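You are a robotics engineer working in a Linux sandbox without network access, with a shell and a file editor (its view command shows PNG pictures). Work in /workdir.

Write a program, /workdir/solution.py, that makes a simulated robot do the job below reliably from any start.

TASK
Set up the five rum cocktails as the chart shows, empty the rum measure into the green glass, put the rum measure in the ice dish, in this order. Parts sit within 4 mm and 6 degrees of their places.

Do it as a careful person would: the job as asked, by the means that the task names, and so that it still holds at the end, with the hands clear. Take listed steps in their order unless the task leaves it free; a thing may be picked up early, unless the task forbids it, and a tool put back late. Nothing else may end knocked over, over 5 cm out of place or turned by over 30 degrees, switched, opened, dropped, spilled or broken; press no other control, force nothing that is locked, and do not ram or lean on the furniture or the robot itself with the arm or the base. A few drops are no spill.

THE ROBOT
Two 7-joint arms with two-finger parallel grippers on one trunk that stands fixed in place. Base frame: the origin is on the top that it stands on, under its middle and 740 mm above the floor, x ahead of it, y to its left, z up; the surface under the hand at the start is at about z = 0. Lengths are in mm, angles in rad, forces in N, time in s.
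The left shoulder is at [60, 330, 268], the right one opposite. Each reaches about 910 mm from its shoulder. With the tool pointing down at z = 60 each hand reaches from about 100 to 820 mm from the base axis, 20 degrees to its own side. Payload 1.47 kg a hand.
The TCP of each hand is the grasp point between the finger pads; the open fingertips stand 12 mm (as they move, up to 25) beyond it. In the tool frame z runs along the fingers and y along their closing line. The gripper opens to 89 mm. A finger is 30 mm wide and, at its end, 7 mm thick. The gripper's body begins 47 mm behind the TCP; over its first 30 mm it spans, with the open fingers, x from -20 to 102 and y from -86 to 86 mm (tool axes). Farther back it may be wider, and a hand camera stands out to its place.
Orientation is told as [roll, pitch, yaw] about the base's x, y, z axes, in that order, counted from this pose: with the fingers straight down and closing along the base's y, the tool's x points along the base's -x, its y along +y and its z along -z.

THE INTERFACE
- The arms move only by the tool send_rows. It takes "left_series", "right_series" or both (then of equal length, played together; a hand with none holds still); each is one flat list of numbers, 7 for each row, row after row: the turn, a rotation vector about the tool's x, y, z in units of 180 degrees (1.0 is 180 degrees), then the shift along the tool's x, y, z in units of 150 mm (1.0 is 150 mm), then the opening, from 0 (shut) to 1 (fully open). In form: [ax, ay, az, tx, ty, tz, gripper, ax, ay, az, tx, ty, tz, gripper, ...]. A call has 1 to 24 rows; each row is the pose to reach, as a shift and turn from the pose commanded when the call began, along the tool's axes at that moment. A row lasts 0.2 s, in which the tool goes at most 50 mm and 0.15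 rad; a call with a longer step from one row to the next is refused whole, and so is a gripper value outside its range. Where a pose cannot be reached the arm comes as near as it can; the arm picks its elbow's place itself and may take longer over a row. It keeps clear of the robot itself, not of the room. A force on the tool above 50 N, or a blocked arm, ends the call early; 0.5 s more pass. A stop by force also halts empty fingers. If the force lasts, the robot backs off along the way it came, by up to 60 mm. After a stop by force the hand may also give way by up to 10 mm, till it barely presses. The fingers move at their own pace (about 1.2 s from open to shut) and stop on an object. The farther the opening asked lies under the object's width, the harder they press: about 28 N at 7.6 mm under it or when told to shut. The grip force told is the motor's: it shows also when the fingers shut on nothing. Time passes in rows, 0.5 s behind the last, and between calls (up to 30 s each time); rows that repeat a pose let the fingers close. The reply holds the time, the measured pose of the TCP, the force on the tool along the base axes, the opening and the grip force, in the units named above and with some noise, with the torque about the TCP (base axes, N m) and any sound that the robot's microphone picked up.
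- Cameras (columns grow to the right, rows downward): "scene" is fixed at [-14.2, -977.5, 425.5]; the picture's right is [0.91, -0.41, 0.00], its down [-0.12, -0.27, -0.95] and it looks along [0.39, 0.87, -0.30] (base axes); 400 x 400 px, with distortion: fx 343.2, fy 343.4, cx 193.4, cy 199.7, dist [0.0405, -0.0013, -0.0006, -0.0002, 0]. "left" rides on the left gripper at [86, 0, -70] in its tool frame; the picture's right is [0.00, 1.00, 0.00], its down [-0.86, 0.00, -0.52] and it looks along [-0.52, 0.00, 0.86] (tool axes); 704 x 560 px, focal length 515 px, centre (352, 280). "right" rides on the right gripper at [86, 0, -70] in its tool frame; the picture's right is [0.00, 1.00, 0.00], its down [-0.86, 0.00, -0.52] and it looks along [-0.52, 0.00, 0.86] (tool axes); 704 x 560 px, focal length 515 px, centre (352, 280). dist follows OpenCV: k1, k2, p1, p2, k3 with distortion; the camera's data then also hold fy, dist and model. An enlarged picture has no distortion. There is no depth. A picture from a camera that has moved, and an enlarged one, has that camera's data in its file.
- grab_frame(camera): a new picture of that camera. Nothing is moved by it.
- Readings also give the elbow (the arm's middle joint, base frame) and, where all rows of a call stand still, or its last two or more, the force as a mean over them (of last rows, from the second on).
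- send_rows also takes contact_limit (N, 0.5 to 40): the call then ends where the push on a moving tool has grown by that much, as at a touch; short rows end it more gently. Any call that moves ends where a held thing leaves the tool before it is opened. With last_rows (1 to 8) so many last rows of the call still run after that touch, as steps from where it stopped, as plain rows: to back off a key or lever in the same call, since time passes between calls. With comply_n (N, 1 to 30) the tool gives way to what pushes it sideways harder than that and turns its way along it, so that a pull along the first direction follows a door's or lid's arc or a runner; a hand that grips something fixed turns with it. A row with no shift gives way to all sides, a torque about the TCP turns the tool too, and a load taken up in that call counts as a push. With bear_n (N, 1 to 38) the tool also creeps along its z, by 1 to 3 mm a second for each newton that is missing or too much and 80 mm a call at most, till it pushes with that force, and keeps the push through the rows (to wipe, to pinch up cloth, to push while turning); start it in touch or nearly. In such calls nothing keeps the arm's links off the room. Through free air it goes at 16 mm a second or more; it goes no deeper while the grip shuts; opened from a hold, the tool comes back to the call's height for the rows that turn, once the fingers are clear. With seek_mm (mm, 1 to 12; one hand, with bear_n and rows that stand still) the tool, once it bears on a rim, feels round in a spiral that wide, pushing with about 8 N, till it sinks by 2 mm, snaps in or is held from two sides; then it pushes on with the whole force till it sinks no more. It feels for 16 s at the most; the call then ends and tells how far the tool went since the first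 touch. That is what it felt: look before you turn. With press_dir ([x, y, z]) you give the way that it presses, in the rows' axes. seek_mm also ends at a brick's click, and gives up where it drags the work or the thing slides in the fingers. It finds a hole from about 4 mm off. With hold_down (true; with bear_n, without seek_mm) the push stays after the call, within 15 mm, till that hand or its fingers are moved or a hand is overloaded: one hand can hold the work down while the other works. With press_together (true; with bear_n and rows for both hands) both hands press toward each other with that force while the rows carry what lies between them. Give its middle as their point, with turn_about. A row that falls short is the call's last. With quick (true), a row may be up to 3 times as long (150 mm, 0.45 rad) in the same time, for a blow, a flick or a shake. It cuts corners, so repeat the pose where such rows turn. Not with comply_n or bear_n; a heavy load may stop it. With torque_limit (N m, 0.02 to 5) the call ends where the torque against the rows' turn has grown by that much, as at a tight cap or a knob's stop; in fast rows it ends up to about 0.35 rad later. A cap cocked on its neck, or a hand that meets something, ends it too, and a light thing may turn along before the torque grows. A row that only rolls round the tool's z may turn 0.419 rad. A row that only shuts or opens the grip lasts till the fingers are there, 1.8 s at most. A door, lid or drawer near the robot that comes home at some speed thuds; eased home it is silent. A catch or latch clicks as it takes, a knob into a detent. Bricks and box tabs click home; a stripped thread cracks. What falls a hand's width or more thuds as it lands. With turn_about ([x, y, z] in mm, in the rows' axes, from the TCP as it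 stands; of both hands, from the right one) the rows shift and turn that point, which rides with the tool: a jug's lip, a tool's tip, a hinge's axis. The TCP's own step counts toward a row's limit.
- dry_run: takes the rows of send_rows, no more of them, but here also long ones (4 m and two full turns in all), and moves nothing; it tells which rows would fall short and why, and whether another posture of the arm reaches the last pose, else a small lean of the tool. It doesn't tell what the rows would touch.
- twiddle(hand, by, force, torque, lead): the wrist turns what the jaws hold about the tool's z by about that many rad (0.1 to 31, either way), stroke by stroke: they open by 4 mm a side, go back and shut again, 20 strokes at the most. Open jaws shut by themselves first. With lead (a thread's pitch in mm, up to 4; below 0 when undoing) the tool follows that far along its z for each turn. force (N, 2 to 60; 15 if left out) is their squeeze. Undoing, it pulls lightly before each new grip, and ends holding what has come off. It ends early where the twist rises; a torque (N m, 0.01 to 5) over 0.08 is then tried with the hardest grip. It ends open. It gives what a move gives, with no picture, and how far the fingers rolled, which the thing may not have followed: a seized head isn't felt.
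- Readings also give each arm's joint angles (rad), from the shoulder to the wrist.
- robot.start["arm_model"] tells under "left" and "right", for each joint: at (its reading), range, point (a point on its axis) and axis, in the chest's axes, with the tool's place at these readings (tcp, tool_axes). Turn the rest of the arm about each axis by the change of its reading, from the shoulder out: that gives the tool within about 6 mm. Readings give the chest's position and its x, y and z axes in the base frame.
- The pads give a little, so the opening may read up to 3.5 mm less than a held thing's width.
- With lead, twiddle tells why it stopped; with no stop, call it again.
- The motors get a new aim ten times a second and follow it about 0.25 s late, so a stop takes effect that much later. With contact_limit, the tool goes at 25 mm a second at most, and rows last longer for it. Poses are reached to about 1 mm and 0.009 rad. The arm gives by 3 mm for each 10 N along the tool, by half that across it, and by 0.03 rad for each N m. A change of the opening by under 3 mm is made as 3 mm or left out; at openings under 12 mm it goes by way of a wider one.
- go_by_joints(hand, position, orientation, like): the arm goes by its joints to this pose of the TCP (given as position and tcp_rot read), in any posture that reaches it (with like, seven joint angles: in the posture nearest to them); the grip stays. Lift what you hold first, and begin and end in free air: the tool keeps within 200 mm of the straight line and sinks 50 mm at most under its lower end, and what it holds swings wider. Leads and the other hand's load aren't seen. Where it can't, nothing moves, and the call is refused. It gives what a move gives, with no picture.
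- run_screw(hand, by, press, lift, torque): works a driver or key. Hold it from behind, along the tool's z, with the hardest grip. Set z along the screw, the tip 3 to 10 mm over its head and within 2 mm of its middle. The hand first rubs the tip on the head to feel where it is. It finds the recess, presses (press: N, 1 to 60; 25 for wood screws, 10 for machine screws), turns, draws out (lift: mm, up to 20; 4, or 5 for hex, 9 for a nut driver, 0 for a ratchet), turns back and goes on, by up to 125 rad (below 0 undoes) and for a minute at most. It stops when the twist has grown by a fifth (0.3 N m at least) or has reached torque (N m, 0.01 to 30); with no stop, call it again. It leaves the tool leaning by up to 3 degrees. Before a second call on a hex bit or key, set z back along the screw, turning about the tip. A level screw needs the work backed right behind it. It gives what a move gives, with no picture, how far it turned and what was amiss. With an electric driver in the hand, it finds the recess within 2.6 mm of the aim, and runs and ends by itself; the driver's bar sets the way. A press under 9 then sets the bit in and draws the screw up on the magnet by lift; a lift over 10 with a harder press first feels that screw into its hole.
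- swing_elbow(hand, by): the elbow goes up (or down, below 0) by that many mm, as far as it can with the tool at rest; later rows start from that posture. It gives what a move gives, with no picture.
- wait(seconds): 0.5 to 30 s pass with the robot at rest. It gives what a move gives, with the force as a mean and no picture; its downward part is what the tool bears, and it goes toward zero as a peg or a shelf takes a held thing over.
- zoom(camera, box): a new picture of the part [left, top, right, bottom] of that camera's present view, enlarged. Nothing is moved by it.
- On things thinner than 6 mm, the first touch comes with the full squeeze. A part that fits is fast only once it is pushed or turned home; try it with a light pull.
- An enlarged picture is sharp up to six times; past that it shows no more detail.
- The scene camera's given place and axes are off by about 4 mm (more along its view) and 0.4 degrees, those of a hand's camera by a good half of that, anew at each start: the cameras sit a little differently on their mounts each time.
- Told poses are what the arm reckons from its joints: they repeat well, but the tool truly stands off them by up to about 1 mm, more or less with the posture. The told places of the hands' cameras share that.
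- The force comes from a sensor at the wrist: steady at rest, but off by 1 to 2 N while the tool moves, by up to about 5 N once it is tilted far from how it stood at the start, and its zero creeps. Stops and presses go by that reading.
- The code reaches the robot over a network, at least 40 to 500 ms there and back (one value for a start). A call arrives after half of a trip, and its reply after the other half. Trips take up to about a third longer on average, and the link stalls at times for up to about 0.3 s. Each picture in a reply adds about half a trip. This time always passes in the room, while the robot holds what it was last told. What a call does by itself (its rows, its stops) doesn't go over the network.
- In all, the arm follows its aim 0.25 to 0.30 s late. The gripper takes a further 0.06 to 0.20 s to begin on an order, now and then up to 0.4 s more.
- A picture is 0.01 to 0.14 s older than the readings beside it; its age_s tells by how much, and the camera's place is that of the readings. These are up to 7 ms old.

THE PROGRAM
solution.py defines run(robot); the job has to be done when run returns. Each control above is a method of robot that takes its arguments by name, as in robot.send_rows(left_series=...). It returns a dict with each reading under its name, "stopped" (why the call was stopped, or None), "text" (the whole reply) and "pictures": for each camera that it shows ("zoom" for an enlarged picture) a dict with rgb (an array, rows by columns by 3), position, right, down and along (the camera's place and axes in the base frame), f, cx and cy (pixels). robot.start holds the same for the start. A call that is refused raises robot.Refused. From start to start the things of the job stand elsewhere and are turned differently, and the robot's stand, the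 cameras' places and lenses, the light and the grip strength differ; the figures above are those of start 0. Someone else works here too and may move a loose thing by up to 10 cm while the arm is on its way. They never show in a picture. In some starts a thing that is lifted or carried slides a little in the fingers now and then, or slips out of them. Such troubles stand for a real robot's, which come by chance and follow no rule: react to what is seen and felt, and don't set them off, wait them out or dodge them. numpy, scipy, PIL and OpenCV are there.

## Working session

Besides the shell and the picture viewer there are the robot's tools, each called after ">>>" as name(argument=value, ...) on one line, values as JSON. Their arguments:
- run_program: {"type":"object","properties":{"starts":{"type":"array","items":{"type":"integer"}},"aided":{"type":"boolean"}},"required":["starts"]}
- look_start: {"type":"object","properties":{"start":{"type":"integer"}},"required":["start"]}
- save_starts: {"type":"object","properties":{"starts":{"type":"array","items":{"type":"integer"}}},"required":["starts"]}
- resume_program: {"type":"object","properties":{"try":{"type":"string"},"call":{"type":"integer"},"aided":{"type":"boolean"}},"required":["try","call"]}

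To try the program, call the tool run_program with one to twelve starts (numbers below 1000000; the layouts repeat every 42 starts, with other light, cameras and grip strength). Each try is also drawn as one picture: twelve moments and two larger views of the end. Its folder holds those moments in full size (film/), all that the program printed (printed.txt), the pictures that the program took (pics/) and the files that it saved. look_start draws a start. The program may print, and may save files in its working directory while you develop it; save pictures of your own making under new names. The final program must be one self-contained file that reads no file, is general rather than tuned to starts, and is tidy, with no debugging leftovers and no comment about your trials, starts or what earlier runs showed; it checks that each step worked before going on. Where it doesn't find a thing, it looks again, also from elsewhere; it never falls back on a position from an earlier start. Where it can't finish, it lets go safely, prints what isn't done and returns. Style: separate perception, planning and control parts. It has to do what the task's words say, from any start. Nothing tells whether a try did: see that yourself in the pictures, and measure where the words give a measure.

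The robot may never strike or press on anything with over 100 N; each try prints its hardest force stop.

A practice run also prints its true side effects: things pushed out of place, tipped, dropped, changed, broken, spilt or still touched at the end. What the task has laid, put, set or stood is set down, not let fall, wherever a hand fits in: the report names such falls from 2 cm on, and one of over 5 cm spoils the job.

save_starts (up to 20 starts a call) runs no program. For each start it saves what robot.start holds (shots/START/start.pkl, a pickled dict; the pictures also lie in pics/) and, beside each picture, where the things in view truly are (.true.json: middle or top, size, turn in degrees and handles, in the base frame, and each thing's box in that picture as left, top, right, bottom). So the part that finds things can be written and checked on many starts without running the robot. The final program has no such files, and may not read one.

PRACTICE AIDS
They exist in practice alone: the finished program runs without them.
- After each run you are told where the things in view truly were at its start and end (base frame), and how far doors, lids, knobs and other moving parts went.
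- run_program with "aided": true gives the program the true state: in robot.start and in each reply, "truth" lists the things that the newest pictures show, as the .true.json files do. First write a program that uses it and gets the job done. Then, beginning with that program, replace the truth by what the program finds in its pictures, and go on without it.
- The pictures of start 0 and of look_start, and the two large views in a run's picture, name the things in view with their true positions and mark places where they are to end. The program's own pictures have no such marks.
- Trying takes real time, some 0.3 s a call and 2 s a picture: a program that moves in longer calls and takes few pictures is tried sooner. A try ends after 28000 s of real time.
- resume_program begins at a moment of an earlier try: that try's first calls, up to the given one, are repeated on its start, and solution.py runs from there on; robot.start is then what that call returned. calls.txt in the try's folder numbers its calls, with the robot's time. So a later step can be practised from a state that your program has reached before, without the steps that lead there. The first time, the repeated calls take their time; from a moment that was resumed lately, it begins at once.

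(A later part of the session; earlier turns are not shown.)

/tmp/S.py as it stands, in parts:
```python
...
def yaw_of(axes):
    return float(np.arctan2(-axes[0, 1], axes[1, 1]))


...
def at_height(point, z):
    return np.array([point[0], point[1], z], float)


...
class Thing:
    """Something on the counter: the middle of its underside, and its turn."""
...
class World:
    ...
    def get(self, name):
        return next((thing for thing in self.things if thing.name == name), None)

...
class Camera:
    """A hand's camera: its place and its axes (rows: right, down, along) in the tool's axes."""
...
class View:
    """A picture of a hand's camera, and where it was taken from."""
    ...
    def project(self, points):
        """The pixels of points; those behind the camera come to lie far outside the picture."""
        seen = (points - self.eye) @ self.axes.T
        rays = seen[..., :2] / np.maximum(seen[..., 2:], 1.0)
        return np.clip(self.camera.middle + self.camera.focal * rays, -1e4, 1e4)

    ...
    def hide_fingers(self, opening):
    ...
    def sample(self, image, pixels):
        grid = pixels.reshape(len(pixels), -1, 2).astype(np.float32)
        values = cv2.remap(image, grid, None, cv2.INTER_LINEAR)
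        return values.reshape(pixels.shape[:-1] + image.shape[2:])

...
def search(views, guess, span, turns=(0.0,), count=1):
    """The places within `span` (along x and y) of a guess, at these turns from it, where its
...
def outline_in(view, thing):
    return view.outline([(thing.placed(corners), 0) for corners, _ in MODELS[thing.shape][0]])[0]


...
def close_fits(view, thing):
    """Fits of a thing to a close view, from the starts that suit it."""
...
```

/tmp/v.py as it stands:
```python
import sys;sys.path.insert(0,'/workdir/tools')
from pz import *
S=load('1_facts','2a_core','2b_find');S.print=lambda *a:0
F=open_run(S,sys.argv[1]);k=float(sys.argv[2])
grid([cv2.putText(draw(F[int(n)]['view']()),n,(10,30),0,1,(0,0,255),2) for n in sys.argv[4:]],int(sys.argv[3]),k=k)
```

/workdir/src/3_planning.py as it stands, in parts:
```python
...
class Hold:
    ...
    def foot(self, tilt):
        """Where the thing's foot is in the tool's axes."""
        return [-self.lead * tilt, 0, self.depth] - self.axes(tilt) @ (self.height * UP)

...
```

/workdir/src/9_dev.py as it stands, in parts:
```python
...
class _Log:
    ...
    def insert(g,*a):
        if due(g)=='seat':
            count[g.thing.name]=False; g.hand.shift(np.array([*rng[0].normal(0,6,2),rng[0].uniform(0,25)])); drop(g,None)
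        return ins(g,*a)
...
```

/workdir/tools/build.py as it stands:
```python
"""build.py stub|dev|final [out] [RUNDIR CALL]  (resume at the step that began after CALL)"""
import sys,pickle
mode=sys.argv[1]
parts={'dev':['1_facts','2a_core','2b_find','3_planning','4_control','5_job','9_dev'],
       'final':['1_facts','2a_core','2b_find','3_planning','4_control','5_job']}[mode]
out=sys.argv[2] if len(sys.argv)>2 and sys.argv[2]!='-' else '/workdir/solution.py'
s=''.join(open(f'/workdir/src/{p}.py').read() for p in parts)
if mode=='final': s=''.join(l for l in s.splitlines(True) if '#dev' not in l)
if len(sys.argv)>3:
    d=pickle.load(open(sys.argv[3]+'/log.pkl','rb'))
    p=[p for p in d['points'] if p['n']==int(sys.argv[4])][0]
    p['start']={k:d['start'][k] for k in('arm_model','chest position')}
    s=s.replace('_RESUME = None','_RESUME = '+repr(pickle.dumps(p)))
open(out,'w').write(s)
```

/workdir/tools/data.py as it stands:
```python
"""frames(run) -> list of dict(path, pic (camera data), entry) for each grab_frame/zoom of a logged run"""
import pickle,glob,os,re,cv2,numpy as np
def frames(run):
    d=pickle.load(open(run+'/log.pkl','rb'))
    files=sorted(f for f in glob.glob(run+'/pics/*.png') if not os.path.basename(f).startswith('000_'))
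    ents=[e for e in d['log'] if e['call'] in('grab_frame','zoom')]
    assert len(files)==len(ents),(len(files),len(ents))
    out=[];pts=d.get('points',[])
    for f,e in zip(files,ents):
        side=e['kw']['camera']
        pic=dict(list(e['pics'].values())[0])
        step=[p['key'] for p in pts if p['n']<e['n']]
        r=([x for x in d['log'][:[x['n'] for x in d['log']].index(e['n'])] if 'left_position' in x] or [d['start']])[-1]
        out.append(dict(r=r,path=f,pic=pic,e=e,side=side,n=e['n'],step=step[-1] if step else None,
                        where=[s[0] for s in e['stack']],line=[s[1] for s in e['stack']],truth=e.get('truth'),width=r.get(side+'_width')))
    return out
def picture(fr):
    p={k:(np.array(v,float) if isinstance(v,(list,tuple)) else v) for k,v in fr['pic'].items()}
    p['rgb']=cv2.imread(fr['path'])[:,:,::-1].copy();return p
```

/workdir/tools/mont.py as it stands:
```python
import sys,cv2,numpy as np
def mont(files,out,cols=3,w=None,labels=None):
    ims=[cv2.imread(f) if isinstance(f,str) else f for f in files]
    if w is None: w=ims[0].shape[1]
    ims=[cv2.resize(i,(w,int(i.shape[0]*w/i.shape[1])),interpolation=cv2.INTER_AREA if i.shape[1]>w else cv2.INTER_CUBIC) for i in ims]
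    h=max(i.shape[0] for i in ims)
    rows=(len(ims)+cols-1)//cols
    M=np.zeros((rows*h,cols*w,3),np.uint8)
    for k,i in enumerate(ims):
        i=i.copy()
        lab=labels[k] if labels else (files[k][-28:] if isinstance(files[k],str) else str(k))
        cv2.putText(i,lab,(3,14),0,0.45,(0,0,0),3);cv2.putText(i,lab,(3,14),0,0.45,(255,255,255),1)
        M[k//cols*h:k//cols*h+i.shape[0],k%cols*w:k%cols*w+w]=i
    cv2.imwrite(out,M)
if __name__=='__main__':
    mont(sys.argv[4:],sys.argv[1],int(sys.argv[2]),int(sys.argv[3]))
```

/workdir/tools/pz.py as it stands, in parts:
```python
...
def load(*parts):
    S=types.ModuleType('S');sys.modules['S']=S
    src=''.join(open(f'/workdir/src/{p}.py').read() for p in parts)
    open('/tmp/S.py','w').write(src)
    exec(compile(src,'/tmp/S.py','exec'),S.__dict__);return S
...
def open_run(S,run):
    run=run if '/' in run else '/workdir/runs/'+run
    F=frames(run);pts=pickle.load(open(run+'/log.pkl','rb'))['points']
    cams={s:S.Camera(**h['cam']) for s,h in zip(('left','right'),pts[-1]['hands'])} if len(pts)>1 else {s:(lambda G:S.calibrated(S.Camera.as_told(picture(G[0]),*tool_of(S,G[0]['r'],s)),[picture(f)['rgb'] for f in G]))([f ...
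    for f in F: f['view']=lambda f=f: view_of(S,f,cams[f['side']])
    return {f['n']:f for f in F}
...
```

>>> save_starts(starts=[300,301,302,303,304,305,306,307,308,309,310,311,312,313,314,315,316,317,318,319])

```text
shots/300: start.pkl, pics/000_scene.true.json, pics/000_right.true.json, pics/000_left.true.json
shots/301: start.pkl, pics/000_scene.true.json, pics/000_right.true.json, pics/000_left.true.json
shots/302: start.pkl, pics/000_scene.true.json, pics/000_right.true.json, pics/000_left.true.json
shots/303: start.pkl, pics/000_scene.true.json, pics/000_right.true.json, pics/000_left.true.json
shots/304: start.pkl, pics/000_scene.true.json, pics/000_right.true.json, pics/000_left.true.json
shots/305: start.pkl, pics/000_scene.true.json, pics/000_right.true.json, pics/000_left.true.json
shots/306: start.pkl, pics/000_scene.true.json, pics/000_right.true.json, pics/000_left.true.json
shots/307: start.pkl, pics/000_scene.true.json, pics/000_right.true.json, pics/000_left.true.json
shots/308: start.pkl, pics/000_scene.true.json, pics/000_right.true.json, pics/000_left.true.json
shots/309: start.pkl, pics/000_scene.true.json, pics/000_right.true.json, pics/000_left.true.json
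shots/310: start.pkl, pics/000_scene.true.json, pics/000_right.true.json, pics/000_left.true.json
shots/311: start.pkl, pics/000_scene.true.json, pics/000_right.true.json, pics/000_left.true.json
shots/312: start.pkl, pics/000_scene.true.json, pics/000_right.true.json, pics/000_left.true.json
shots/313: start.pkl, pics/000_scene.true.json, pics/000_right.true.json, pics/000_left.true.json
shots/314: start.pkl, pics/000_scene.true.json, pics/000_right.true.json, pics/000_left.true.json
shots/315: start.pkl, pics/000_scene.true.json, pics/000_right.true.json, pics/000_left.true.json
shots/316: start.pkl, pics/000_scene.true.json, pics/000_right.true.json, pics/000_left.true.json
shots/317: start.pkl, pics/000_scene.true.json, pics/000_right.true.json, pics/000_left.true.json
shots/318: start.pkl, pics/000_scene.true.json, pics/000_right.true.json, pics/000_left.true.json
shots/319: start.pkl, pics/000_scene.true.json, pics/000_right.true.json, pics/000_left.true.json
```

```bash
cd /workdir; cat > /tmp/expo.py <<'EOF'
import glob,cv2,numpy as np,re,sys
rows={}
for d in glob.glob('/workdir/runs/*_start*')+glob.glob('/workdir/shots/*'):
    n=int(re.search(r'(\d+)$',d).group(1))
    r=rows.setdefault(n,dict(run=False))
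    if '/runs/' in d and int(d.split('/')[-1][:3])>=38 and len(glob.glob(d+'/pics/*.png'))>40: r['run']=True
    if 'v' in r: continue
    fs=[glob.glob(f'{d}/pics/000_{s}.png') for s in('left','right')]
    if not all(fs): continue
    v=[]
    for f in fs:
        im=cv2.imread(f[0]).astype(np.float32)[:330];g=im.mean(2)
        noise=np.median(np.abs(g-cv2.medianBlur(g,3))[g<240]+0)*0+np.quantile(np.abs(g-cv2.blur(g,(3,3))),0.5)
        e=np.abs(cv2.Sobel(g,-1,1,0));e2=np.abs(cv2.Sobel(cv2.GaussianBlur(g,(0,0),1.5),-1,1,0))
        v.append([np.median(g),(im.max(2)>250).mean()*100,noise,np.quantile(e,0.998)/np.quantile(e2,0.998),np.median(im[...,0]/(im[...,2]+1))])
    r['v']=np.array(v)
rows={k:r for k,r in rows.items() if 'v' in r}
names=['bright','clip%','noise','sharp','blue']
print(len(rows),'starts;',sum(r['run'] for r in rows.values()),'run')
for i,nm in enumerate(names):
    for sgn,f in((1,np.min),(-1,np.max)):
        o=sorted(rows,key=lambda k:sgn*f(rows[k]['v'][:,i]))[:10]
        print(nm,'low ' if sgn>0 else 'high',' '.join(f"{k}{'*' if rows[k]['run'] else ''}:{f(rows[k]['v'][:,i]):.3g}" for k in o))
print('238',rows[238]['v'].round(2))
EOF
python3 /tmp/expo.py
```

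```text
106 starts; 57 run
bright low  102*:89.3 315:95.7 45*:98.3 24:99.3 48*:99.3 92*:101 26:101 25:103 62*:104 2:107
bright high 13:199 51*:179 303:177 312:177 4:175 316:173 28:170 105*:170 22:169 308:169
clip% low  3*:0 61*:0 14:0 44*:0 232*:0 50*:0 102*:0 62*:0 1:0 8:0
clip% high 13:87.7 303:81.5 316:79.2 105*:60 28:58.7 312:57.5 51*:54.7 40*:53.3 4:53.1 308:48.2
noise low  3*:0.444 28:0.444 305:0.481 102*:0.481 316:0.481 54*:0.519 17:0.519 9:0.519 35:0.519 239*:0.519
noise high 55*:1.56 71*:1.52 56*:1.48 63*:1.48 27:1.48 302:1.48 307:1.48 20*:1.44 236*:1.44 18*:1.41
sharp low  50*:1.61 8:1.65 14:1.68 307:1.7 0:1.7 6:1.74 53*:1.74 2:1.74 303:1.76 60*:1.77
sharp high 29*:4.09 303:3.91 0:3.81 27:3.79 51*:3.62 312:3.58 45*:3.56 42*:3.51 238*:3.51 236*:3.49
blue low  15*:0.232 24:0.239 41*:0.24 309:0.242 27:0.243 315:0.244 230*:0.245 304:0.247 50*:0.247 47*:0.248
blue high 71*:0.611 51*:0.596 4:0.569 1:0.562 11:0.547 49*:0.541 13:0.527 12*:0.521 40*:0.519 44*:0.517
238 [[124.67  12.07   0.89   3.51   0.3 ]
 [132.33  14.04   0.96   2.13   0.33]]
```

```bash
cd /workdir && python3 tools/build.py dev && cat tools/judge.py | head -60
```

```text
"""judge.py RUNS...: last known truth of each thing from the log (aided runs), against the chart"""
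import sys,pickle,numpy as np
w=lambda a,p:(a+p/2)%p-p/2
for run in sys.argv[1:]:
    d=pickle.load(open(run+'/log.pkl','rb'));T={};parts={}
    for e in d['log']:
        for x in e.get('truth') or []:
            if 'centre' not in x: continue
            if x['name'].endswith('glass') or x['name'] in('tasting board','ice dish','rum measure'): T[x['name']]=x
            elif 38<x['centre'][2]<100 and x['name']!='garnish rack':
                G=[g for n,g in T.items() if n.endswith('glass') and np.hypot(*(np.array(g['centre'])-x['centre'])[:2])<33]
                if G: parts[G[0]['name'].split()[0],'ice' if 'ice' in x['name'] else 'fruit']=x
    if 'tasting board' not in T: continue
    b=T['tasting board'];o=[]
    for c,y in(('green',0),('blue',25),('orange',50)):
        x=parts.get((c,'ice'))
        o.append(f"{w(x['yaw']-b['yaw']-y,90):3.0f}/{np.hypot(*(np.array(x['centre'])-T[c+' glass']['centre'])[:2]):.1f}/{x['centre'][2]:.0f}" if x else '-')
    for c in('green','blue','orange','yellow','red'):
        x=parts.get((c,'fruit'))
        if x:
            a=np.radians(b['yaw']+30);e=np.array(x['centre'])[:2]-T[c+' glass']['centre'][:2]-27.5*np.array([np.cos(a),np.sin(a)])
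        o.append(f"{w(x['yaw']-b['yaw']-30,180):2.0f}/{np.hypot(*e):.1f}" if x else '-')
    print(run.split('/')[-1].ljust(12),*o)
```

>>> run_program(starts=[238,13,303,316,312,315,307,302,308,309], aided=true)

```text
start 238: the program ran to its end; ended at 1110 s after 640 calls; force stops 0; side effects: none; picture: runs/050_start238/film.png
truly, at the start (base frame, mm): tasting board middle [276.0, 8.0, 11.0], turned -88.0 degrees; green glass middle [436.0, -73.0, 41.0], turned -125.0 degrees; ice block middle [279.0, 363.0, 20.0], turned -25.0 degrees; lime wheel middle [256.0, -311.0, 27.0], turned -100.0 degrees; blue glass middle [500.0, 429.0, 41.0], turned 23.0 degrees; ice block middle [336.0, 346.0, 20.0], turned -18.0 degrees; lime wheel middle [190.0, -298.0, 27.0], turned -100.0 degrees; orange glass middle [437.0, 27.0, 41.0], turned -8.0 degrees; ice block middle [296.0, 420.0, 20.0], turned -11.0 degrees; orange wheel middle [323.0, -323.0, 33.0], turned -100.0 degrees; yellow glass middle [416.0, -186.0, 41.0], turned -169.0 degrees; pineapple wedge middle [223.0, -305.0, 27.0], turned -100.0 degrees; red glass middle [421.0, 132.0, 41.0], turned -66.0 degrees; lemon wheel middle [290.0, -317.0, 30.0], turned -100.0 degrees; rum measure middle [419.0, 260.0, 28.0], turned -91.0 degrees; dish top [316.0, 383.0, 4.0], turned -16.0 degrees
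truly, at the end (base frame, mm): tasting board middle [276.0, 8.0, 11.0], turned -88.0 degrees; green glass middle [281.0, 192.0, 54.0], turned -95.0 degrees; ice block middle [286.0, 102.0, 74.0], turned -153.0 degrees; lime wheel middle [256.0, -311.0, 27.0], turned -100.0 degrees; blue glass middle [285.0, 100.0, 54.0], turned 173.0 degrees; ice block middle [281.0, 192.0, 43.0], turned 2.0 degrees; lime wheel middle [190.0, -298.0, 27.0], turned -100.0 degrees; orange glass middle [287.0, 8.0, 54.0], turned 98.0 degrees; orange wheel middle [323.0, -323.0, 33.0], turned -100.0 degrees; yellow glass middle [292.0, -84.0, 54.0], turned -169.0 degrees; pineapple wedge middle [223.0, -305.0, 27.0], turned -100.0 degrees; red glass middle [294.0, -175.0, 54.0], turned -81.0 degrees; lemon wheel middle [290.0, -317.0, 30.0], turned -100.0 degrees; rum measure middle [419.0, 260.0, 28.0], turned -91.0 degrees; dish top [316.0, 383.0, 4.0], turned -16.0 degrees
[246] Trouble: the ice is not where it was let go.
[271] Trouble: the ice is not where it was.
[328] Trouble: the fingers do not get hold of the ice.
[640] Not done: put ice into the orange glass; put the lime on the green glass; put the lime on the blue glass; put the orange on the orange glass; put the pineapple on the yellow glass; put the lemon

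start 13: the program ran to its end; ended at 823 s after 479 calls; force stops 0; side effects: none; picture: runs/050_start13/film.png
truly, at the start (base frame, mm): tasting board middle [212.0, -21.0, 11.0], turned 99.0 degrees; green glass middle [392.0, -127.0, 41.0], turned -98.0 degrees; ice block middle [364.0, 393.0, 20.0], turned -15.0 degrees; lime wheel middle [400.0, -344.0, 27.0], turned -98.0 degrees; blue glass middle [365.0, 194.0, 41.0], turned -70.0 degrees; ice block middle [423.0, 387.0, 20.0], turned -8.0 degrees; lime wheel middle [332.0, -334.0, 27.0], turned -98.0 degrees; orange glass middle [419.0, -24.0, 41.0], turned -1.0 degrees; ice block middle [370.0, 453.0, 20.0], turned -1.0 degrees; orange wheel middle [467.0, -353.0, 33.0], turned -98.0 degrees; yellow glass middle [415.0, -221.0, 41.0], turned 174.0 degrees; pineapple wedge middle [366.0, -339.0, 27.0], turned -98.0 degrees; red glass middle [357.0, 101.0, 41.0], turned 89.0 degrees; lemon wheel middle [433.0, -348.0, 30.0], turned -98.0 degrees; rum measure middle [230.0, 374.0, 28.0], turned 58.0 degrees; dish top [397.0, 420.0, 4.0], turned -6.0 degrees
truly, at the end (base frame, mm): tasting board middle [212.0, -21.0, 11.0], turned 99.0 degrees; green glass middle [229.0, -205.0, 54.0], turned -113.0 degrees; ice block middle [230.0, -206.0, 43.0], turned -81.0 degrees; lime wheel middle [199.0, -92.0, 92.0], turned -51.0 degrees; blue glass middle [216.0, -113.0, 54.0], turned -129.0 degrees; ice block middle [201.0, -24.0, 43.0], turned -121.0 degrees; lime wheel middle [212.0, -184.0, 92.0], turned -51.0 degrees; orange glass middle [200.0, -24.0, 54.0], turned -31.0 degrees; ice block middle [216.0, -114.0, 43.0], turned -56.0 degrees; orange wheel middle [184.0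, -2.0, 92.0], turned -51.0 degrees; yellow glass middle [187.0, 68.0, 54.0], turned 173.0 degrees; pineapple wedge middle [170.0, 88.0, 93.0], turned -51.0 degrees; red glass middle [172.0, 158.0, 54.0], turned 104.0 degrees; lemon wheel middle [155.0, 179.0, 92.0], turned 129.0 degrees; rum measure middle [398.0, 421.0, 32.0], turned 28.0 degrees; dish top [397.0, 420.0, 4.0], turned -6.0 degrees
[479] All done.

start 303: the program ran to its end; ended at 841 s after 473 calls; force stops 0; side effects: none; picture: runs/050_start303/film.png
truly, at the start (base frame, mm): tasting board middle [261.0, 171.0, 11.0], turned -80.0 degrees; green glass middle [437.0, -28.0, 41.0], turned 177.0 degrees; lime wheel middle [279.0, -249.0, 27.0], turned -74.0 degrees; blue glass middle [404.0, 122.0, 41.0], turned 89.0 degrees; lime wheel middle [213.0, -267.0, 27.0], turned -74.0 degrees; orange glass middle [490.0, 120.0, 41.0], turned 91.0 degrees; ice block middle [177.0, 597.0, 20.0], turned -21.0 degrees; orange wheel middle [344.0, -231.0, 33.0], turned -74.0 degrees; yellow glass middle [466.0, -181.0, 41.0], turned -40.0 degrees; pineapple wedge middle [246.0, -258.0, 27.0], turned -74.0 degrees; red glass middle [448.0, 228.0, 41.0], turned 79.0 degrees; lemon wheel middle [311.0, -240.0, 30.0], turned -74.0 degrees; rum measure middle [421.0, 388.0, 28.0], turned -2.0 degrees; recipe chart middle [655.0, 357.0, 133.0], turned -90.0 degrees
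truly, at the end (base frame, mm): tasting board middle [261.0, 171.0, 11.0], turned -80.0 degrees; green glass middle [239.0, 354.0, 54.0], turned -3.0 degrees; ice block middle [257.0, 262.0, 43.0], turned -144.0 degrees; lime wheel middle [257.0, 333.0, 92.0], turned 130.0 degrees; blue glass middle [256.0, 264.0, 54.0], turned 120.0 degrees; ice block middle [274.0, 172.0, 43.0], turned -120.0 degrees; lime wheel middle [274.0, 243.0, 92.0], turned -50.0 degrees; orange glass middle [273.0, 173.0, 54.0], turned -28.0 degrees; orange wheel middle [291.0, 153.0, 92.0], turned -50.0 degrees; yellow glass middle [289.0, 83.0, 54.0], turned 94.0 degrees; pineapple wedge middle [307.0, 63.0, 93.0], turned -50.0 degrees; red glass middle [306.0, -8.0, 54.0], turned -176.0 degrees; lemon wheel middle [324.0, -28.0, 92.0], turned -50.0 degrees; rum measure middle [191.0, 557.0, 32.0], turned 27.0 degrees; dish top [191.0, 556.0, 4.0], turned -26.0 degrees; ice dish middle [191.0, 556.0, 7.0], turned -26.0 degrees
[473] All done.

start 316: the program ran to its end; ended at 776 s after 490 calls; force stops 0; side effects: none; picture: runs/050_start316/film.png
truly, at the start (base frame, mm): tasting board middle [272.0, 28.0, 11.0], turned -93.0 degrees; green glass middle [424.0, -236.0, 41.0], turned -91.0 degrees; ice block middle [225.0, 514.0, 20.0], turned 165.0 degrees; lime wheel middle [259.0, -277.0, 27.0], turned -87.0 degrees; blue glass middle [489.0, 341.0, 41.0], turned 74.0 degrees; ice block middle [165.0, 520.0, 20.0], turned 172.0 degrees; lime wheel middle [191.0, -281.0, 27.0], turned -87.0 degrees; orange glass middle [508.0, 14.0, 41.0], turned 3.0 degrees; ice block middle [219.0, 455.0, 20.0], turned 179.0 degrees; orange wheel middle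 [327.0, -274.0, 33.0], turned -87.0 degrees; yellow glass middle [452.0, -69.0, 41.0], turned -92.0 degrees; pineapple wedge middle [225.0, -279.0, 27.0], turned -87.0 degrees; red glass middle [437.0, 106.0, 41.0], turned -49.0 degrees; lemon wheel middle [293.0, -276.0, 30.0], turned -87.0 degrees; rum measure middle [388.0, 465.0, 28.0], turned -101.0 degrees; dish top [192.0, 487.0, 4.0], turned 174.0 degrees
truly, at the end (base frame, mm): tasting board middle [272.0, 28.0, 11.0], turned -93.0 degrees; green glass middle [294.0, 211.0, 54.0], turned -42.0 degrees; red glass middle [274.0, -156.0, 54.0], turned 56.0 degrees; lemon wheel middle [287.0, -181.0, 92.0], turned -63.0 degrees; rum measure middle [191.0, 488.0, 32.0], turned -56.0 degrees; dish top [192.0, 487.0, 4.0], turned 174.0 degrees; ice dish middle [192.0, 487.0, 7.0], turned 174.0 degrees
[490] All done.

start 312: the program ran to its end; ended at 772 s after 484 calls; force stops 0; side effects: none; picture: runs/050_start312/film.png
truly, at the start (base frame, mm): tasting board middle [224.0, 116.0, 11.0], turned 82.0 degrees; green glass middle [391.0, -12.0, 41.0], turned -29.0 degrees; ice block middle [191.0, 472.0, 20.0], turned 106.0 degrees; lime wheel middle [433.0, -247.0, 27.0], turned -99.0 degrees; blue glass middle [445.0, 404.0, 41.0], turned -154.0 degrees; ice block middle [166.0, 527.0, 20.0], turned 113.0 degrees; lime wheel middle [366.0, -236.0, 27.0], turned -99.0 degrees; orange glass middle [371.0, 241.0, 41.0], turned 0.0 degrees; ice block middle [137.0, 447.0, 20.0], turned 120.0 degrees; orange wheel middle [500.0, -258.0, 33.0], turned -99.0 degrees; yellow glass middle [491.0, -58.0, 41.0], turned 91.0 degrees; pineapple wedge middle [399.0, -241.0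, 27.0], turned -99.0 degrees; red glass middle [468.0, 217.0, 41.0], turned 163.0 degrees; lemon wheel middle [467.0, -252.0, 30.0], turned -99.0 degrees; rum measure middle [483.0, 301.0, 28.0], turned 43.0 degrees; dish top [151.0, 487.0, 4.0], turned 115.0 degrees
truly, at the end (base frame, mm): tasting board middle [224.0, 116.0, 11.0], turned 82.0 degrees; green glass middle [186.0, -65.0, 54.0], turned -14.0 degrees; blue glass middle [199.0, 26.0, 54.0], turned 102.0 degrees; orange glass middle [213.0, 117.0, 54.0], turned 15.0 degrees; orange wheel middle [203.0, 142.0, 92.0], turned -68.0 degrees; yellow glass middle [225.0, 208.0, 54.0], turned -13.0 degrees; pineapple wedge middle [215.0, 233.0, 93.0], turned 112.0 degrees; red glass middle [238.0, 300.0, 54.0], turned 28.0 degrees; lemon wheel middle [228.0, 325.0, 92.0], turned 112.0 degrees; rum measure middle [151.0, 487.0, 32.0], turned -138.0 degrees; dish top [151.0, 487.0, 4.0], turned 115.0 degrees; ice dish middle [151.0, 487.0, 7.0], turned 115.0 degrees
[484] All done.

start 315: the program ran to its end; ended at 726 s after 483 calls; force stops 0; side effects: none; picture: runs/050_start315/film.png
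truly, at the start (base frame, mm): tasting board middle [220.0, 72.0, 11.0], turned -91.0 degrees; green glass middle [419.0, -49.0, 41.0], turned 148.0 degrees; ice block middle [163.0, 480.0, 20.0], turned -101.0 degrees; lime wheel middle [375.0, -284.0, 27.0], turned -78.0 degrees; blue glass middle [416.0, 295.0, 41.0], turned 135.0 degrees; ice block middle [161.0, 420.0, 20.0], turned -94.0 degrees; lime wheel middle [309.0, -299.0, 27.0], turned -78.0 degrees; orange glass middle [403.0, 47.0, 41.0], turned -15.0 degrees; ice block middle [223.0, 477.0, 20.0], turned -87.0 degrees; orange wheel middle [442.0, -270.0, 33.0], turned -78.0 degrees; yellow glass middle [332.0, -158.0, 41.0], turned -168.0 degrees; pineapple wedge middle [342.0, -292.0, 27.0], turned -78.0 degrees; red glass middle [394.0, 173.0, 41.0], turned -61.0 degrees; lemon wheel middle [408.0, -277.0, 30.0], turned -78.0 degrees; rum measure middle [441.0, 394.0, 28.0], turned 140.0 degrees; dish top [192.0, 449.0, 4.0], turned -92.0 degrees
truly, at the end (base frame, mm): tasting board middle [220.0, 72.0, 11.0], turned -91.0 degrees; green glass middle [235.0, 256.0, 54.0], turned -153.0 degrees; ice block middle [235.0, 161.0, 43.0], turned 115.0 degrees; lime wheel middle [247.0, 233.0, 92.0], turned 119.0 degrees; blue glass middle [234.0, 163.0, 54.0], turned -95.0 degrees; ice block middle [232.0, 73.0, 43.0], turned 139.0 degrees; lime wheel middle [247.0, 139.0, 92.0], turned -61.0 degrees; orange glass middle [232.0, 72.0, 54.0], turned 0.0 degrees; orange wheel middle [246.0, 49.0, 92.0], turned 119.0 degrees; yellow glass middle [230.0, -19.0, 54.0], turned -138.0 degrees; pineapple wedge middle [243.0, -43.0, 93.0], turned 119.0 degrees; red glass middle [229.0, -113.0, 54.0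], turned -75.0 degrees; lemon wheel middle [242.0, -136.0, 92.0], turned 119.0 degrees; rum measure middle [192.0, 450.0, 32.0], turned 144.0 degrees; dish top [192.0, 449.0, 4.0], turned -92.0 degrees; ice dish middle [192.0, 449.0, 7.0], turned -92.0 degrees
[483] All done.

start 307: the program ran to its end; ended at 917 s after 527 calls; force stops 0; side effects: none; picture: runs/050_start307/film.png
truly, at the start (base frame, mm): tasting board middle [212.0, -21.0, 11.0], turned 99.0 degrees; green glass middle [392.0, -127.0, 41.0], turned -98.0 degrees; ice block middle [363.0, 393.0, 20.0], turned -15.0 degrees; lime wheel middle [400.0, -343.0, 27.0], turned -98.0 degrees; blue glass middle [365.0, 194.0, 41.0], turned -70.0 degrees; ice block middle [423.0, 387.0, 20.0], turned -8.0 degrees; lime wheel middle [333.0, -334.0, 27.0], turned -98.0 degrees; orange glass middle [419.0, -24.0, 41.0], turned -1.0 degrees; ice block middle [370.0, 453.0, 20.0], turned -1.0 degrees; orange wheel middle [467.0, -353.0, 33.0], turned -98.0 degrees; yellow glass middle [415.0, -221.0, 41.0], turned 174.0 degrees; pineapple wedge middle [366.0, -339.0, 27.0], turned -98.0 degrees; red glass middle [357.0, 102.0, 41.0], turned 89.0 degrees; lemon wheel middle [433.0, -348.0, 30.0], turned -98.0 degrees; dish top [397.0, 420.0, 4.0], turned -6.0 degrees; recipe chart middle [599.0, 188.0, 133.0], turned -91.0 degrees
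truly, at the end (base frame, mm): tasting board middle [212.0, -21.0, 11.0], turned 99.0 degrees; green glass middle [229.0, -205.0, 54.0], turned -106.0 degrees; ice block middle [230.0, -206.0, 43.0], turned -82.0 degrees; lime wheel middle [197.0, -93.0, 92.0], turned -51.0 degrees; blue glass middle [214.0, -114.0, 54.0], turned -120.0 degrees; lime wheel middle [213.0, -185.0, 92.0], turned -51.0 degrees; orange glass middle [200.0, -23.0, 54.0], turned 14.0 degrees; ice block middle [215.0, -114.0, 43.0], turned -56.0 degrees; yellow glass middle [186.0, 67.0, 54.0], turned -156.0 degrees; pineapple wedge middle [168.0, 87.0, 93.0], turned -51.0 degrees; red glass middle [172.0, 159.0, 54.0], turned 104.0 degrees; lemon wheel middle [155.0, 180.0, 92.0], turned 129.0 degrees
[98] Trouble: the orange glass is not where it was.
[527] All done.

start 302: the program ran to its end; ended at 785 s after 570 calls; force stops 0; side effects: none; picture: runs/050_start302/film.png
truly, at the start (base frame, mm): tasting board middle [203.0, 57.0, 11.0], turned -97.0 degrees; green glass middle [370.0, -120.0, 41.0], turned -101.0 degrees; ice block middle [192.0, 402.0, 20.0], turned 8.0 degrees; lime wheel middle [294.0, -316.0, 27.0], turned -88.0 degrees; blue glass middle [358.0, 487.0, 41.0], turned 22.0 degrees; ice block middle [249.0, 420.0, 20.0], turned 15.0 degrees; lime wheel middle [227.0, -318.0, 27.0], turned -88.0 degrees; orange glass middle [344.0, -13.0, 41.0], turned 53.0 degrees; orange wheel middle [362.0, -315.0, 33.0], turned -88.0 degrees; yellow glass middle [66.0, -197.0, 41.0], turned -176.0 degrees; pineapple wedge middle [260.0, -317.0, 27.0], turned -88.0 degrees; red glass middle [384.0, 109.0, 41.0], turned -6.0 degrees; lemon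 wheel middle [328.0, -316.0, 30.0], turned -88.0 degrees; rum measure middle [437.0, 393.0, 28.0], turned -160.0 degrees; leaflet middle [602.0, -203.0, 133.0], turned -87.0 degrees; recipe chart middle [598.0, 351.0, 133.0], turned -87.0 degrees
truly, at the end (base frame, mm): tasting board middle [203.0, 57.0, 11.0], turned -97.0 degrees; green glass middle [238.0, 239.0, 54.0], turned 169.0 degrees; ice block middle [214.0, 56.0, 43.0], turned -47.0 degrees; lime wheel middle [248.0, 214.0, 92.0], turned -67.0 degrees; blue glass middle [227.0, 146.0, 54.0], turned -60.0 degrees; lime wheel middle [237.0, 121.0, 92.0], turned -67.0 degrees; orange glass middle [216.0, 56.0, 54.0], turned 38.0 degrees; ice block middle [225.0, 146.0, 43.0], turned -73.0 degrees; orange wheel middle [226.0, 32.0, 92.0], turned -67.0 degrees; yellow glass middle [204.0, -36.0, 54.0], turned 123.0 degrees; pineapple wedge middle [215.0, -61.0, 93.0], turned -67.0 degrees; red glass middle [193.0, -127.0, 54.0], turned -51.0 degrees; lemon wheel middle [204.0, -152.0, 92.0], turned -67.0 degrees; rum measure middle [213.0, 440.0, 32.0], turned -161.0 degrees; dish top [212.0, 439.0, 4.0], turned 17.0 degrees; ice dish middle [212.0, 439.0, 7.0], turned 17.0 degrees
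[38] Trouble: the green glass is not where it was.
[570] All done.

start 308: the program ran to its end; ended at 1112 s after 629 calls; force stops 0; side effects: none; picture: runs/050_start308/film.png
truly, at the start (base frame, mm): tasting board middle [221.0, -42.0, 11.0], turned -86.0 degrees; green glass middle [435.0, -195.0, 41.0], turned 107.0 degrees; ice block middle [221.0, 383.0, 20.0], turned -108.0 degrees; lime wheel middle [250.0, -385.0, 27.0], turned -68.0 degrees; blue glass middle [351.0, 169.0, 41.0], turned 77.0 degrees; ice block middle [211.0, 324.0, 20.0], turned -101.0 degrees; orange glass middle [449.0, 42.0, 41.0], turned 159.0 degrees; ice block middle [280.0, 373.0, 20.0], turned -94.0 degrees; orange wheel middle [313.0, -360.0, 33.0], turned -68.0 degrees; yellow glass middle [427.0, -290.0, 41.0], turned 85.0 degrees; pineapple wedge middle [219.0, -397.0, 27.0], turned -68.0 degrees; red glass middle [431.0, -60.0, 41.0], turned -156.0 degrees; lemon wheel middle [282.0, -372.0, 30.0], turned -68.0 degrees; rum measure middle [418.0, 414.0, 28.0], turned -85.0 degrees; dish top [246.0, 349.0, 4.0], turned -99.0 degrees; recipe chart middle [606.0, 224.0, 133.0], turned -90.0 degrees
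truly, at the end (base frame, mm): tasting board middle [221.0, -42.0, 11.0], turned -86.0 degrees; green glass middle [220.0, 142.0, 54.0], turned 137.0 degrees; ice block middle [227.0, 50.0, 43.0], turned 119.0 degrees; lime wheel middle [234.0, 120.0, 92.0], turned 124.0 degrees; blue glass middle [227.0, 51.0, 54.0], turned 77.0 degrees; ice block middle [234.0, -40.0, 43.0], turned -37.0 degrees; lime wheel middle [242.0, 30.0, 92.0], turned 124.0 degrees; orange glass middle [233.0, -41.0, 54.0], turned 39.0 degrees; orange wheel middle [248.0, -63.0, 92.0], turned 124.0 degrees; yellow glass middle [239.0, -134.0, 54.0], turned 157.0 degrees; pineapple wedge middle [254.0, -156.0, 93.0], turned 124.0 degrees; red glass middle [247.0, -224.0, 54.0], turned 174.0 degrees; lemon wheel middle [262.0, -247.0, 92.0], turned -56.0 degrees; rum measure middle [247.0, 348.0, 32.0], turned 23.0 degrees; dish top [246.0, 349.0, 4.0], turned -99.0 degrees
[133] STOP stopped in row 5 (right hand): the held thing left the tool; the commanded pose is now the measured one
[133] Trouble: stopped in row 5 (right hand): the held thing left the tool; the commanded pose is now the measured one.
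[629] All done.

start 309: the program ran to its end; ended at 765 s after 493 calls; force stops 0; side effects: none; picture: runs/050_start309/film.png
truly, at the start (base frame, mm): tasting board middle [202.0, -13.0, 11.0], turned 73.0 degrees; green glass middle [458.0, -124.0, 41.0], turned 67.0 degrees; ice block middle [242.0, 312.0, 20.0], turned 52.0 degrees; lime wheel middle [345.0, -323.0, 27.0], turned -84.0 degrees; blue glass middle [415.0, 469.0, 41.0], turned -70.0 degrees; ice block middle [271.0, 365.0, 20.0], turned 59.0 degrees; lime wheel middle [278.0, -330.0, 27.0], turned -84.0 degrees; orange glass middle [496.0, 8.0, 41.0], turned 25.0 degrees; ice block middle [189.0, 341.0, 20.0], turned 66.0 degrees; orange wheel middle [413.0, -316.0, 33.0], turned -84.0 degrees; yellow glass middle [510.0, -221.0, 41.0], turned 8.0 degrees; pineapple wedge middle [312.0, -326.0, 27.0], turned -84.0 degrees; red glass middle [431.0, 147.0, 41.0], turned -164.0 degrees; lemon wheel middle [379.0, -320.0, 30.0], turned -84.0 degrees; rum measure middle [368.0, 275.0, 28.0], turned 161.0 degrees; dish top [230.0, 353.0, 4.0], turned 61.0 degrees
truly, at the end (base frame, mm): tasting board middle [202.0, -13.0, 11.0], turned 73.0 degrees; green glass middle [135.0, -186.0, 54.0], turned 143.0 degrees; ice block middle [134.0, -187.0, 43.0], turned 162.0 degrees; lime wheel middle [129.0, -160.0, 92.0], turned -78.0 degrees; blue glass middle [163.0, -98.0, 54.0], turned -159.0 degrees; ice block middle [163.0, -99.0, 43.0], turned -170.0 degrees; lime wheel middle [157.0, -72.0, 92.0], turned -78.0 degrees; orange glass middle [191.0, -9.0, 54.0], turned 143.0 degrees; ice block middle [191.0, -9.0, 43.0], turned 33.0 degrees; orange wheel middle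 [185.0, 18.0, 92.0], turned 103.0 degrees; yellow glass middle [218.0, 78.0, 54.0], turned -80.0 degrees; pineapple wedge middle [213.0, 104.0, 93.0], turned 103.0 degrees; red glass middle [245.0, 166.0, 54.0], turned -149.0 degrees; lemon wheel middle [240.0, 192.0, 92.0], turned 103.0 degrees; rum measure middle [231.0, 352.0, 32.0], turned 176.0 degrees; dish top [230.0, 353.0, 4.0], turned 61.0 degrees
[493] All done.
```

```bash
cd /workdir; python3 tools/judge.py runs/050_start*; awk -F'[][]' '$2>=195 && $2<=335' runs/050_start238/log.txt | cut -c1-230
```

```text
050_start13    0/1.4/43   0/1.0/43   0/1.0/43  0/0.5  0/0.5  0/1.4  0/1.4  0/0.5
050_start238   0/0.0/43   0/1.0/43 - - - - - -
050_start302   0/1.4/43  -1/2.0/43   0/2.0/43  0/0.8  0/0.8  0/1.5  0/0.4  0/0.4
050_start303   0/2.2/43   1/2.2/43   0/1.4/43  0/0.3  0/0.3  0/1.1  0/1.1  0/1.1
050_start307  -1/1.4/43   0/1.0/43   1/1.0/43  0/1.9  0/0.5  0/0.5  0/1.5  0/0.5
050_start308   2/1.4/43   0/1.0/43  -1/1.4/43  0/1.6  0/1.8  0/0.9  0/0.9  0/0.4
050_start309  -1/1.4/43   2/1.0/43   0/0.0/43 -1/0.8 -1/0.8  0/0.3  0/1.4  0/1.4
050_start312   0/1.0/43   0/1.0/43   2/0.0/43  0/0.6  0/0.6  0/0.6  0/0.6  0/0.6
050_start315   0/1.4/43   1/2.2/43   0/1.0/43  0/1.7  0/0.3  0/1.2  0/0.3  0/1.1
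050_start316   1/1.4/43   0/0.0/43  -3/1.0/43  0/0.7  0/0.7  0/0.7  0/0.7  0/0.7
[201]   loc green glass [ 0.16 -0.03  0.69] 0.0 s0.75 m0.36 v0.70
[203]   loc green glass [-0.04  0.27  0.36] 0.0 s0.73 m0.41 v0.60
[207]   loc ice [-0.56  0.64 -0.  ] 0.2 s0.57 m0.70 v1.00
[211]   ELBOW 455 93 545
[212]   loc ice [ 0.07 -1.2  -0.04] 1.2 s0.72 m0.41 v1.00
[212] == add_ice blue
[214] plan left 0.0 2.13
[218]   loc dish [-0.66 -0.09 -1.47] -0.1 s0.92 m0.06 v0.65
[218]   loc ice [ 0.6  -0.04 -0.09] -0.9 s0.51 m0.66 v1.00
[220]   loc ice [-1.04  0.32 -1.16] -0.3 s0.62 m0.64 v1.00
[229]   loc blue glass [-0.05 -0.81  0.69] 0.0 s0.72 m0.28 v0.70
[231]   loc blue glass [0.03 0.7  0.61] 0.0 s0.70 m0.32 v0.61
[236]   loc ice [ 1.03 -1.21  0.04] -0.1 s0.52 m0.37 v1.00
[240]   loc ice [ 0.19 -1.49 -0.08] 0.2 s0.68 m0.23 v1.00
[243]   loc ice [ 1.7  -2.81  0.01] 1.5 s0.50 m0.12 v1.00
[246]   loc ice [ 0.66 -0.83 -0.15] 0.2 s0.60 m0.10 v1.00
[246] Trouble: the ice is not where it was let go.
[249]   ELBOW 332 132 459
[250] found board 276 7 -88; dish 315 383 74; rack 255 -311 80; measure 418 259 0; ice 276 357 74; orange 322 -323 80; lemon 289 -317 80; lime 255 -311 80; pineapple 222 -305 80; lime 188 -300 80
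[256]   ELBOW 334 221 549
[257] found board 276 7 -88; dish 315 383 74; rack 255 -311 80; measure 418 259 0; ice 276 357 74; orange 322 -323 80; lemon 289 -317 80; lime 255 -311 80; pineapple 222 -305 80; lime 188 -300 80
[257]   stray [([352.0, 322.0, 4.0], 0.06), ([352.0, 322.0, 4.0], 0.06), ([99.0, -118.0, 0.0], 0.05), ([387.0, 332.0, 0.0], 0.04)]
[260]   loc ice [ 0.47 -1.3  -0.14] 25.7 s0.60 m0.08 v1.00
[263]   loc ice [-4.97 -1.2   0.  ] -4.7 s0.38 m0.15 v1.00
[265] plan left -0.25 2.22
[269]   loc dish [ 1.01 -0.64  0.47] 0.1 s0.88 m0.02 v1.00
[269]   loc ice [ 2.32  3.8  -0.02] -0.1 s0.42 m0.05 v1.00
[271]   loc ice [-2.34  7.21 -0.06] -0.0 s0.39 m0.01 v1.00
[271] Trouble: the ice is not where it was.
[275]   ELBOW 369 90 453
[276] unmoved dish [0.27 0.93 0.  ] 0.93
[276]   ice peaks [0.56, 0.06, 0.06, 0.05]
[276] found board 276 7 -88; rack 255 -311 80; measure 418 259 0; orange 322 -323 80; lemon 289 -317 80; lime 255 -311 80; pineapple 222 -305 80; lime 188 -300 80; dish 317 383 74; ice 279 363 62
[280] plan right 0.25 2.12
[284]   loc dish [-2.25  0.19  1.21] 0.2 s0.90 m0.07 v1.00
[284]   loc ice [ 0.8  -0.17 -0.05] 2.6 s0.45 m0.59 v1.00
[286]   loc ice [1.69 0.03 0.03] 0.8 s0.55 m0.58 v1.00
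[295]   loc blue glass [-0.05  0.48  0.56] 0.0 s0.75 m0.71 v0.62
[297]   loc blue glass [0.01 0.32 0.37] 0.0 s0.84 m0.66 v0.49
[302]   loc ice [-0.81 -0.32  0.06] 1.9 s0.39 m0.69 v1.00
[307]   loc ice [ 0.88 -1.62 -0.  ] -2.0 s0.42 m0.04 v1.00
[307] == add_ice orange
[314]   ice peaks [0.18, 0.16, 0.16, 0.07]
[314] found board 276 7 -88; rack 255 -311 80; measure 418 259 0; orange 322 -323 80; lemon 289 -317 80; lime 255 -311 80; pineapple 222 -305 80; lime 188 -300 80; dish 314 383 74; ice 288 436 68
[316] plan left 0.0 2.11
[320]   loc dish [2.18 0.15 0.43] -0.2 s0.88 m0.10 v0.97
[320]   loc ice [ 4.73  5.93 -0.04] 5.9 s0.36 m0.06 v1.00
[322]   loc ice [ 2.17  3.42 -0.02] 5.1 s0.32 m0.02 v1.00
[322]   out of sight ice
[328] Trouble: the fingers do not get hold of the ice.
[332] unmoved dish [ 0.42 -0.57  0.  ] 0.95
[332]   ice peaks [0.11, 0.11, 0.09, 0.05]
[332] found board 276 7 -88; rack 255 -311 80; measure 418 259 0; orange 322 -323 80; lemon 289 -317 80; lime 255 -311 80; pineapple 222 -305 80; lime 188 -300 80; dish 317 383 74; ice 271 353 74
```

```bash
cd /workdir && python3 /tmp/v.py runs/050_start238 0.8 3 212 236 240 243 246 260
```

```text
(no output)
```

View /tmp/o.png

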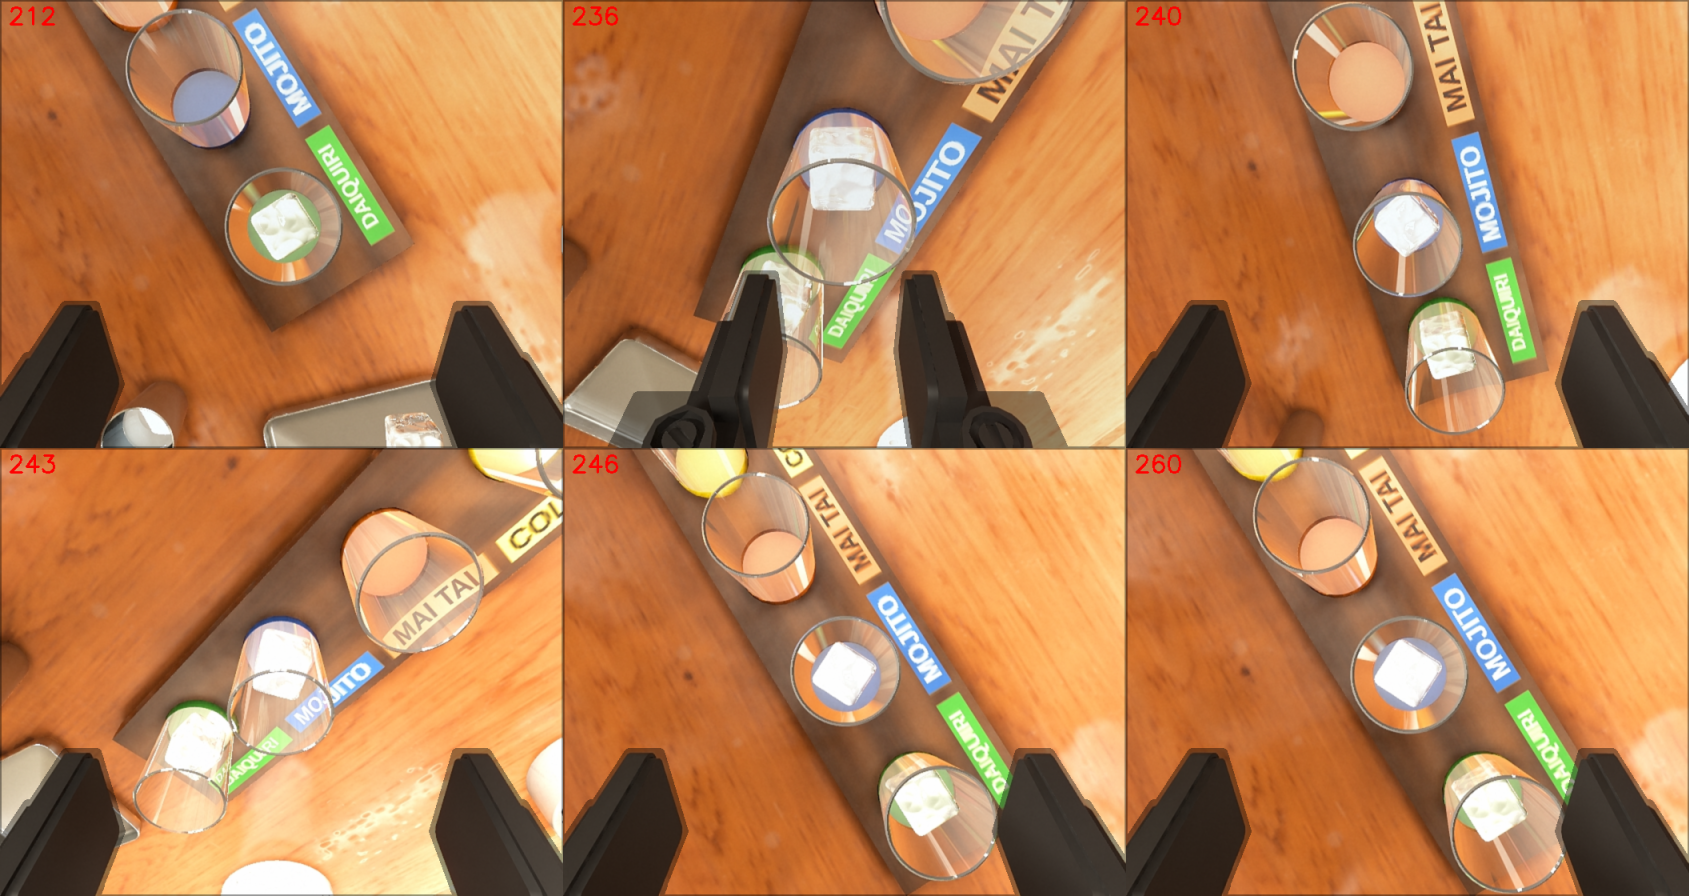

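```bash
cd /workdir && cat > /tmp/iceset.py <<'EOF'
"""close views of glasses on the board, with or without ice (aided runs)"""
import sys;sys.path.insert(0,'/workdir/tools')
from pz import *
S=load('1_facts','2a_core','2b_find');S.print=lambda *a,**k:0
out=[]
for run in sorted(glob.glob('/workdir/runs/0[345]*')):
    name=run.split('/')[-1]
    if name[:3] not in('038','041','043','045','050'): continue
    try: F=open_run(S,run)
    except Exception as e: continue
    ice={};last={}
    for k,f in sorted(F.items()):
        T=f['truth'] or []
        if not f['step'] or f['step'][0] not in('add_ice',): continue
        for t in T:
            if t['name'].endswith('glass') and abs(t['centre'][2]-54)<1.5: last[t['name']]=t
        for t in T:
            if t['name']=='ice block' and abs(t['centre'][2]-43)<2:
                for n,g in last.items():
                    if np.hypot(*(np.array(g['centre'])-t['centre'])[:2])<8: ice[n]=t
        if 'bring' in f['where'] or 'grip' in f['where']: continue
        v=None
        for t in T:
            n=t['name']
            if n not in last or n.split()[0] not in('green','blue','orange'): continue
            v=v or f['view']();g=np.array([*t['centre'][:2],13.0])
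            b=S.Thing('ice',g+14.5*S.UP,0.0,served=True)
            d=np.linalg.norm(v.eye-b.foot);sl=np.degrees(np.arccos((v.eye-b.foot)[2]/d))
            if d>400 or sl>42 or np.mean(v.sample(v.clear,v.project(S.outline_in(v,b)))>0.99)<0.9: continue
            out.append(dict(run=name,n=k,path=f['path'],cam=v.camera.__dict__,tcp=v.tcp,tool=v.tool,width=f['width'],glass=g,colour=n.split()[0],ice=ice.get(n),where=f['where'],slant=sl,own=f['step'][1][0]==n.split()[0]))
pickle.dump(out,open('/tmp/iceset.pkl','wb'))
from collections import Counter
print(Counter((d['colour'],bool(d['ice']),d['own']) for d in out))
EOF
time python3 /tmp/iceset.py
cat > /tmp/it.py <<'EOF'
import sys;sys.path.insert(0,'/workdir/tools')
from pz import *
from dataclasses import replace
S=load('1_facts','2a_core','2b_find');S.print=lambda *a,**k:0
D=pickle.load(open('/tmp/iceset.pkl','rb'))
def view(d,gain=1.0):
    im=cv2.imread(d['path'])[:,:,::-1].astype(np.float32)
    v=S.View(np.clip(im*gain,0,255),S.Camera(**d['cam']),d['tcp'],d['tool']);v.hide_fingers(d['width']);return v
if __name__=='__main__':
    gain=float(sys.argv[1]);R=[]
    for i,d in enumerate(D):
        v=view(d,gain);b=S.Thing('ice',d['glass']+14.5*S.UP,np.radians(d['ice']['yaw']) if d['ice'] else 0.3*i,served=True)
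        fit=max(S.close_fits(v,b),key=lambda f:f.support)
        R.append((S.at_height(fit.origin,b.foot[2]),S.yaw_of(fit.axes),fit.support))
    pickle.dump(R,open(f'/tmp/icefit{gain}.pkl','wb'))
EOF
(time python3 /tmp/it.py 1.0) 2>&1 | grep real & (time python3 /tmp/it.py 1.3) 2>&1 | grep real; wait
```

```text
Counter({('blue', True, True): 118, ('orange', True, True): 105, ('green', True, True): 104, ('blue', False, False): 88, ('green', True, False): 81, ('orange', False, False): 78, ('blue', True, False): 58})
real	2m25.628s
real	2m25.687s
real	0m11.566s
user	0m10.758s
sys	0m0.566s
```

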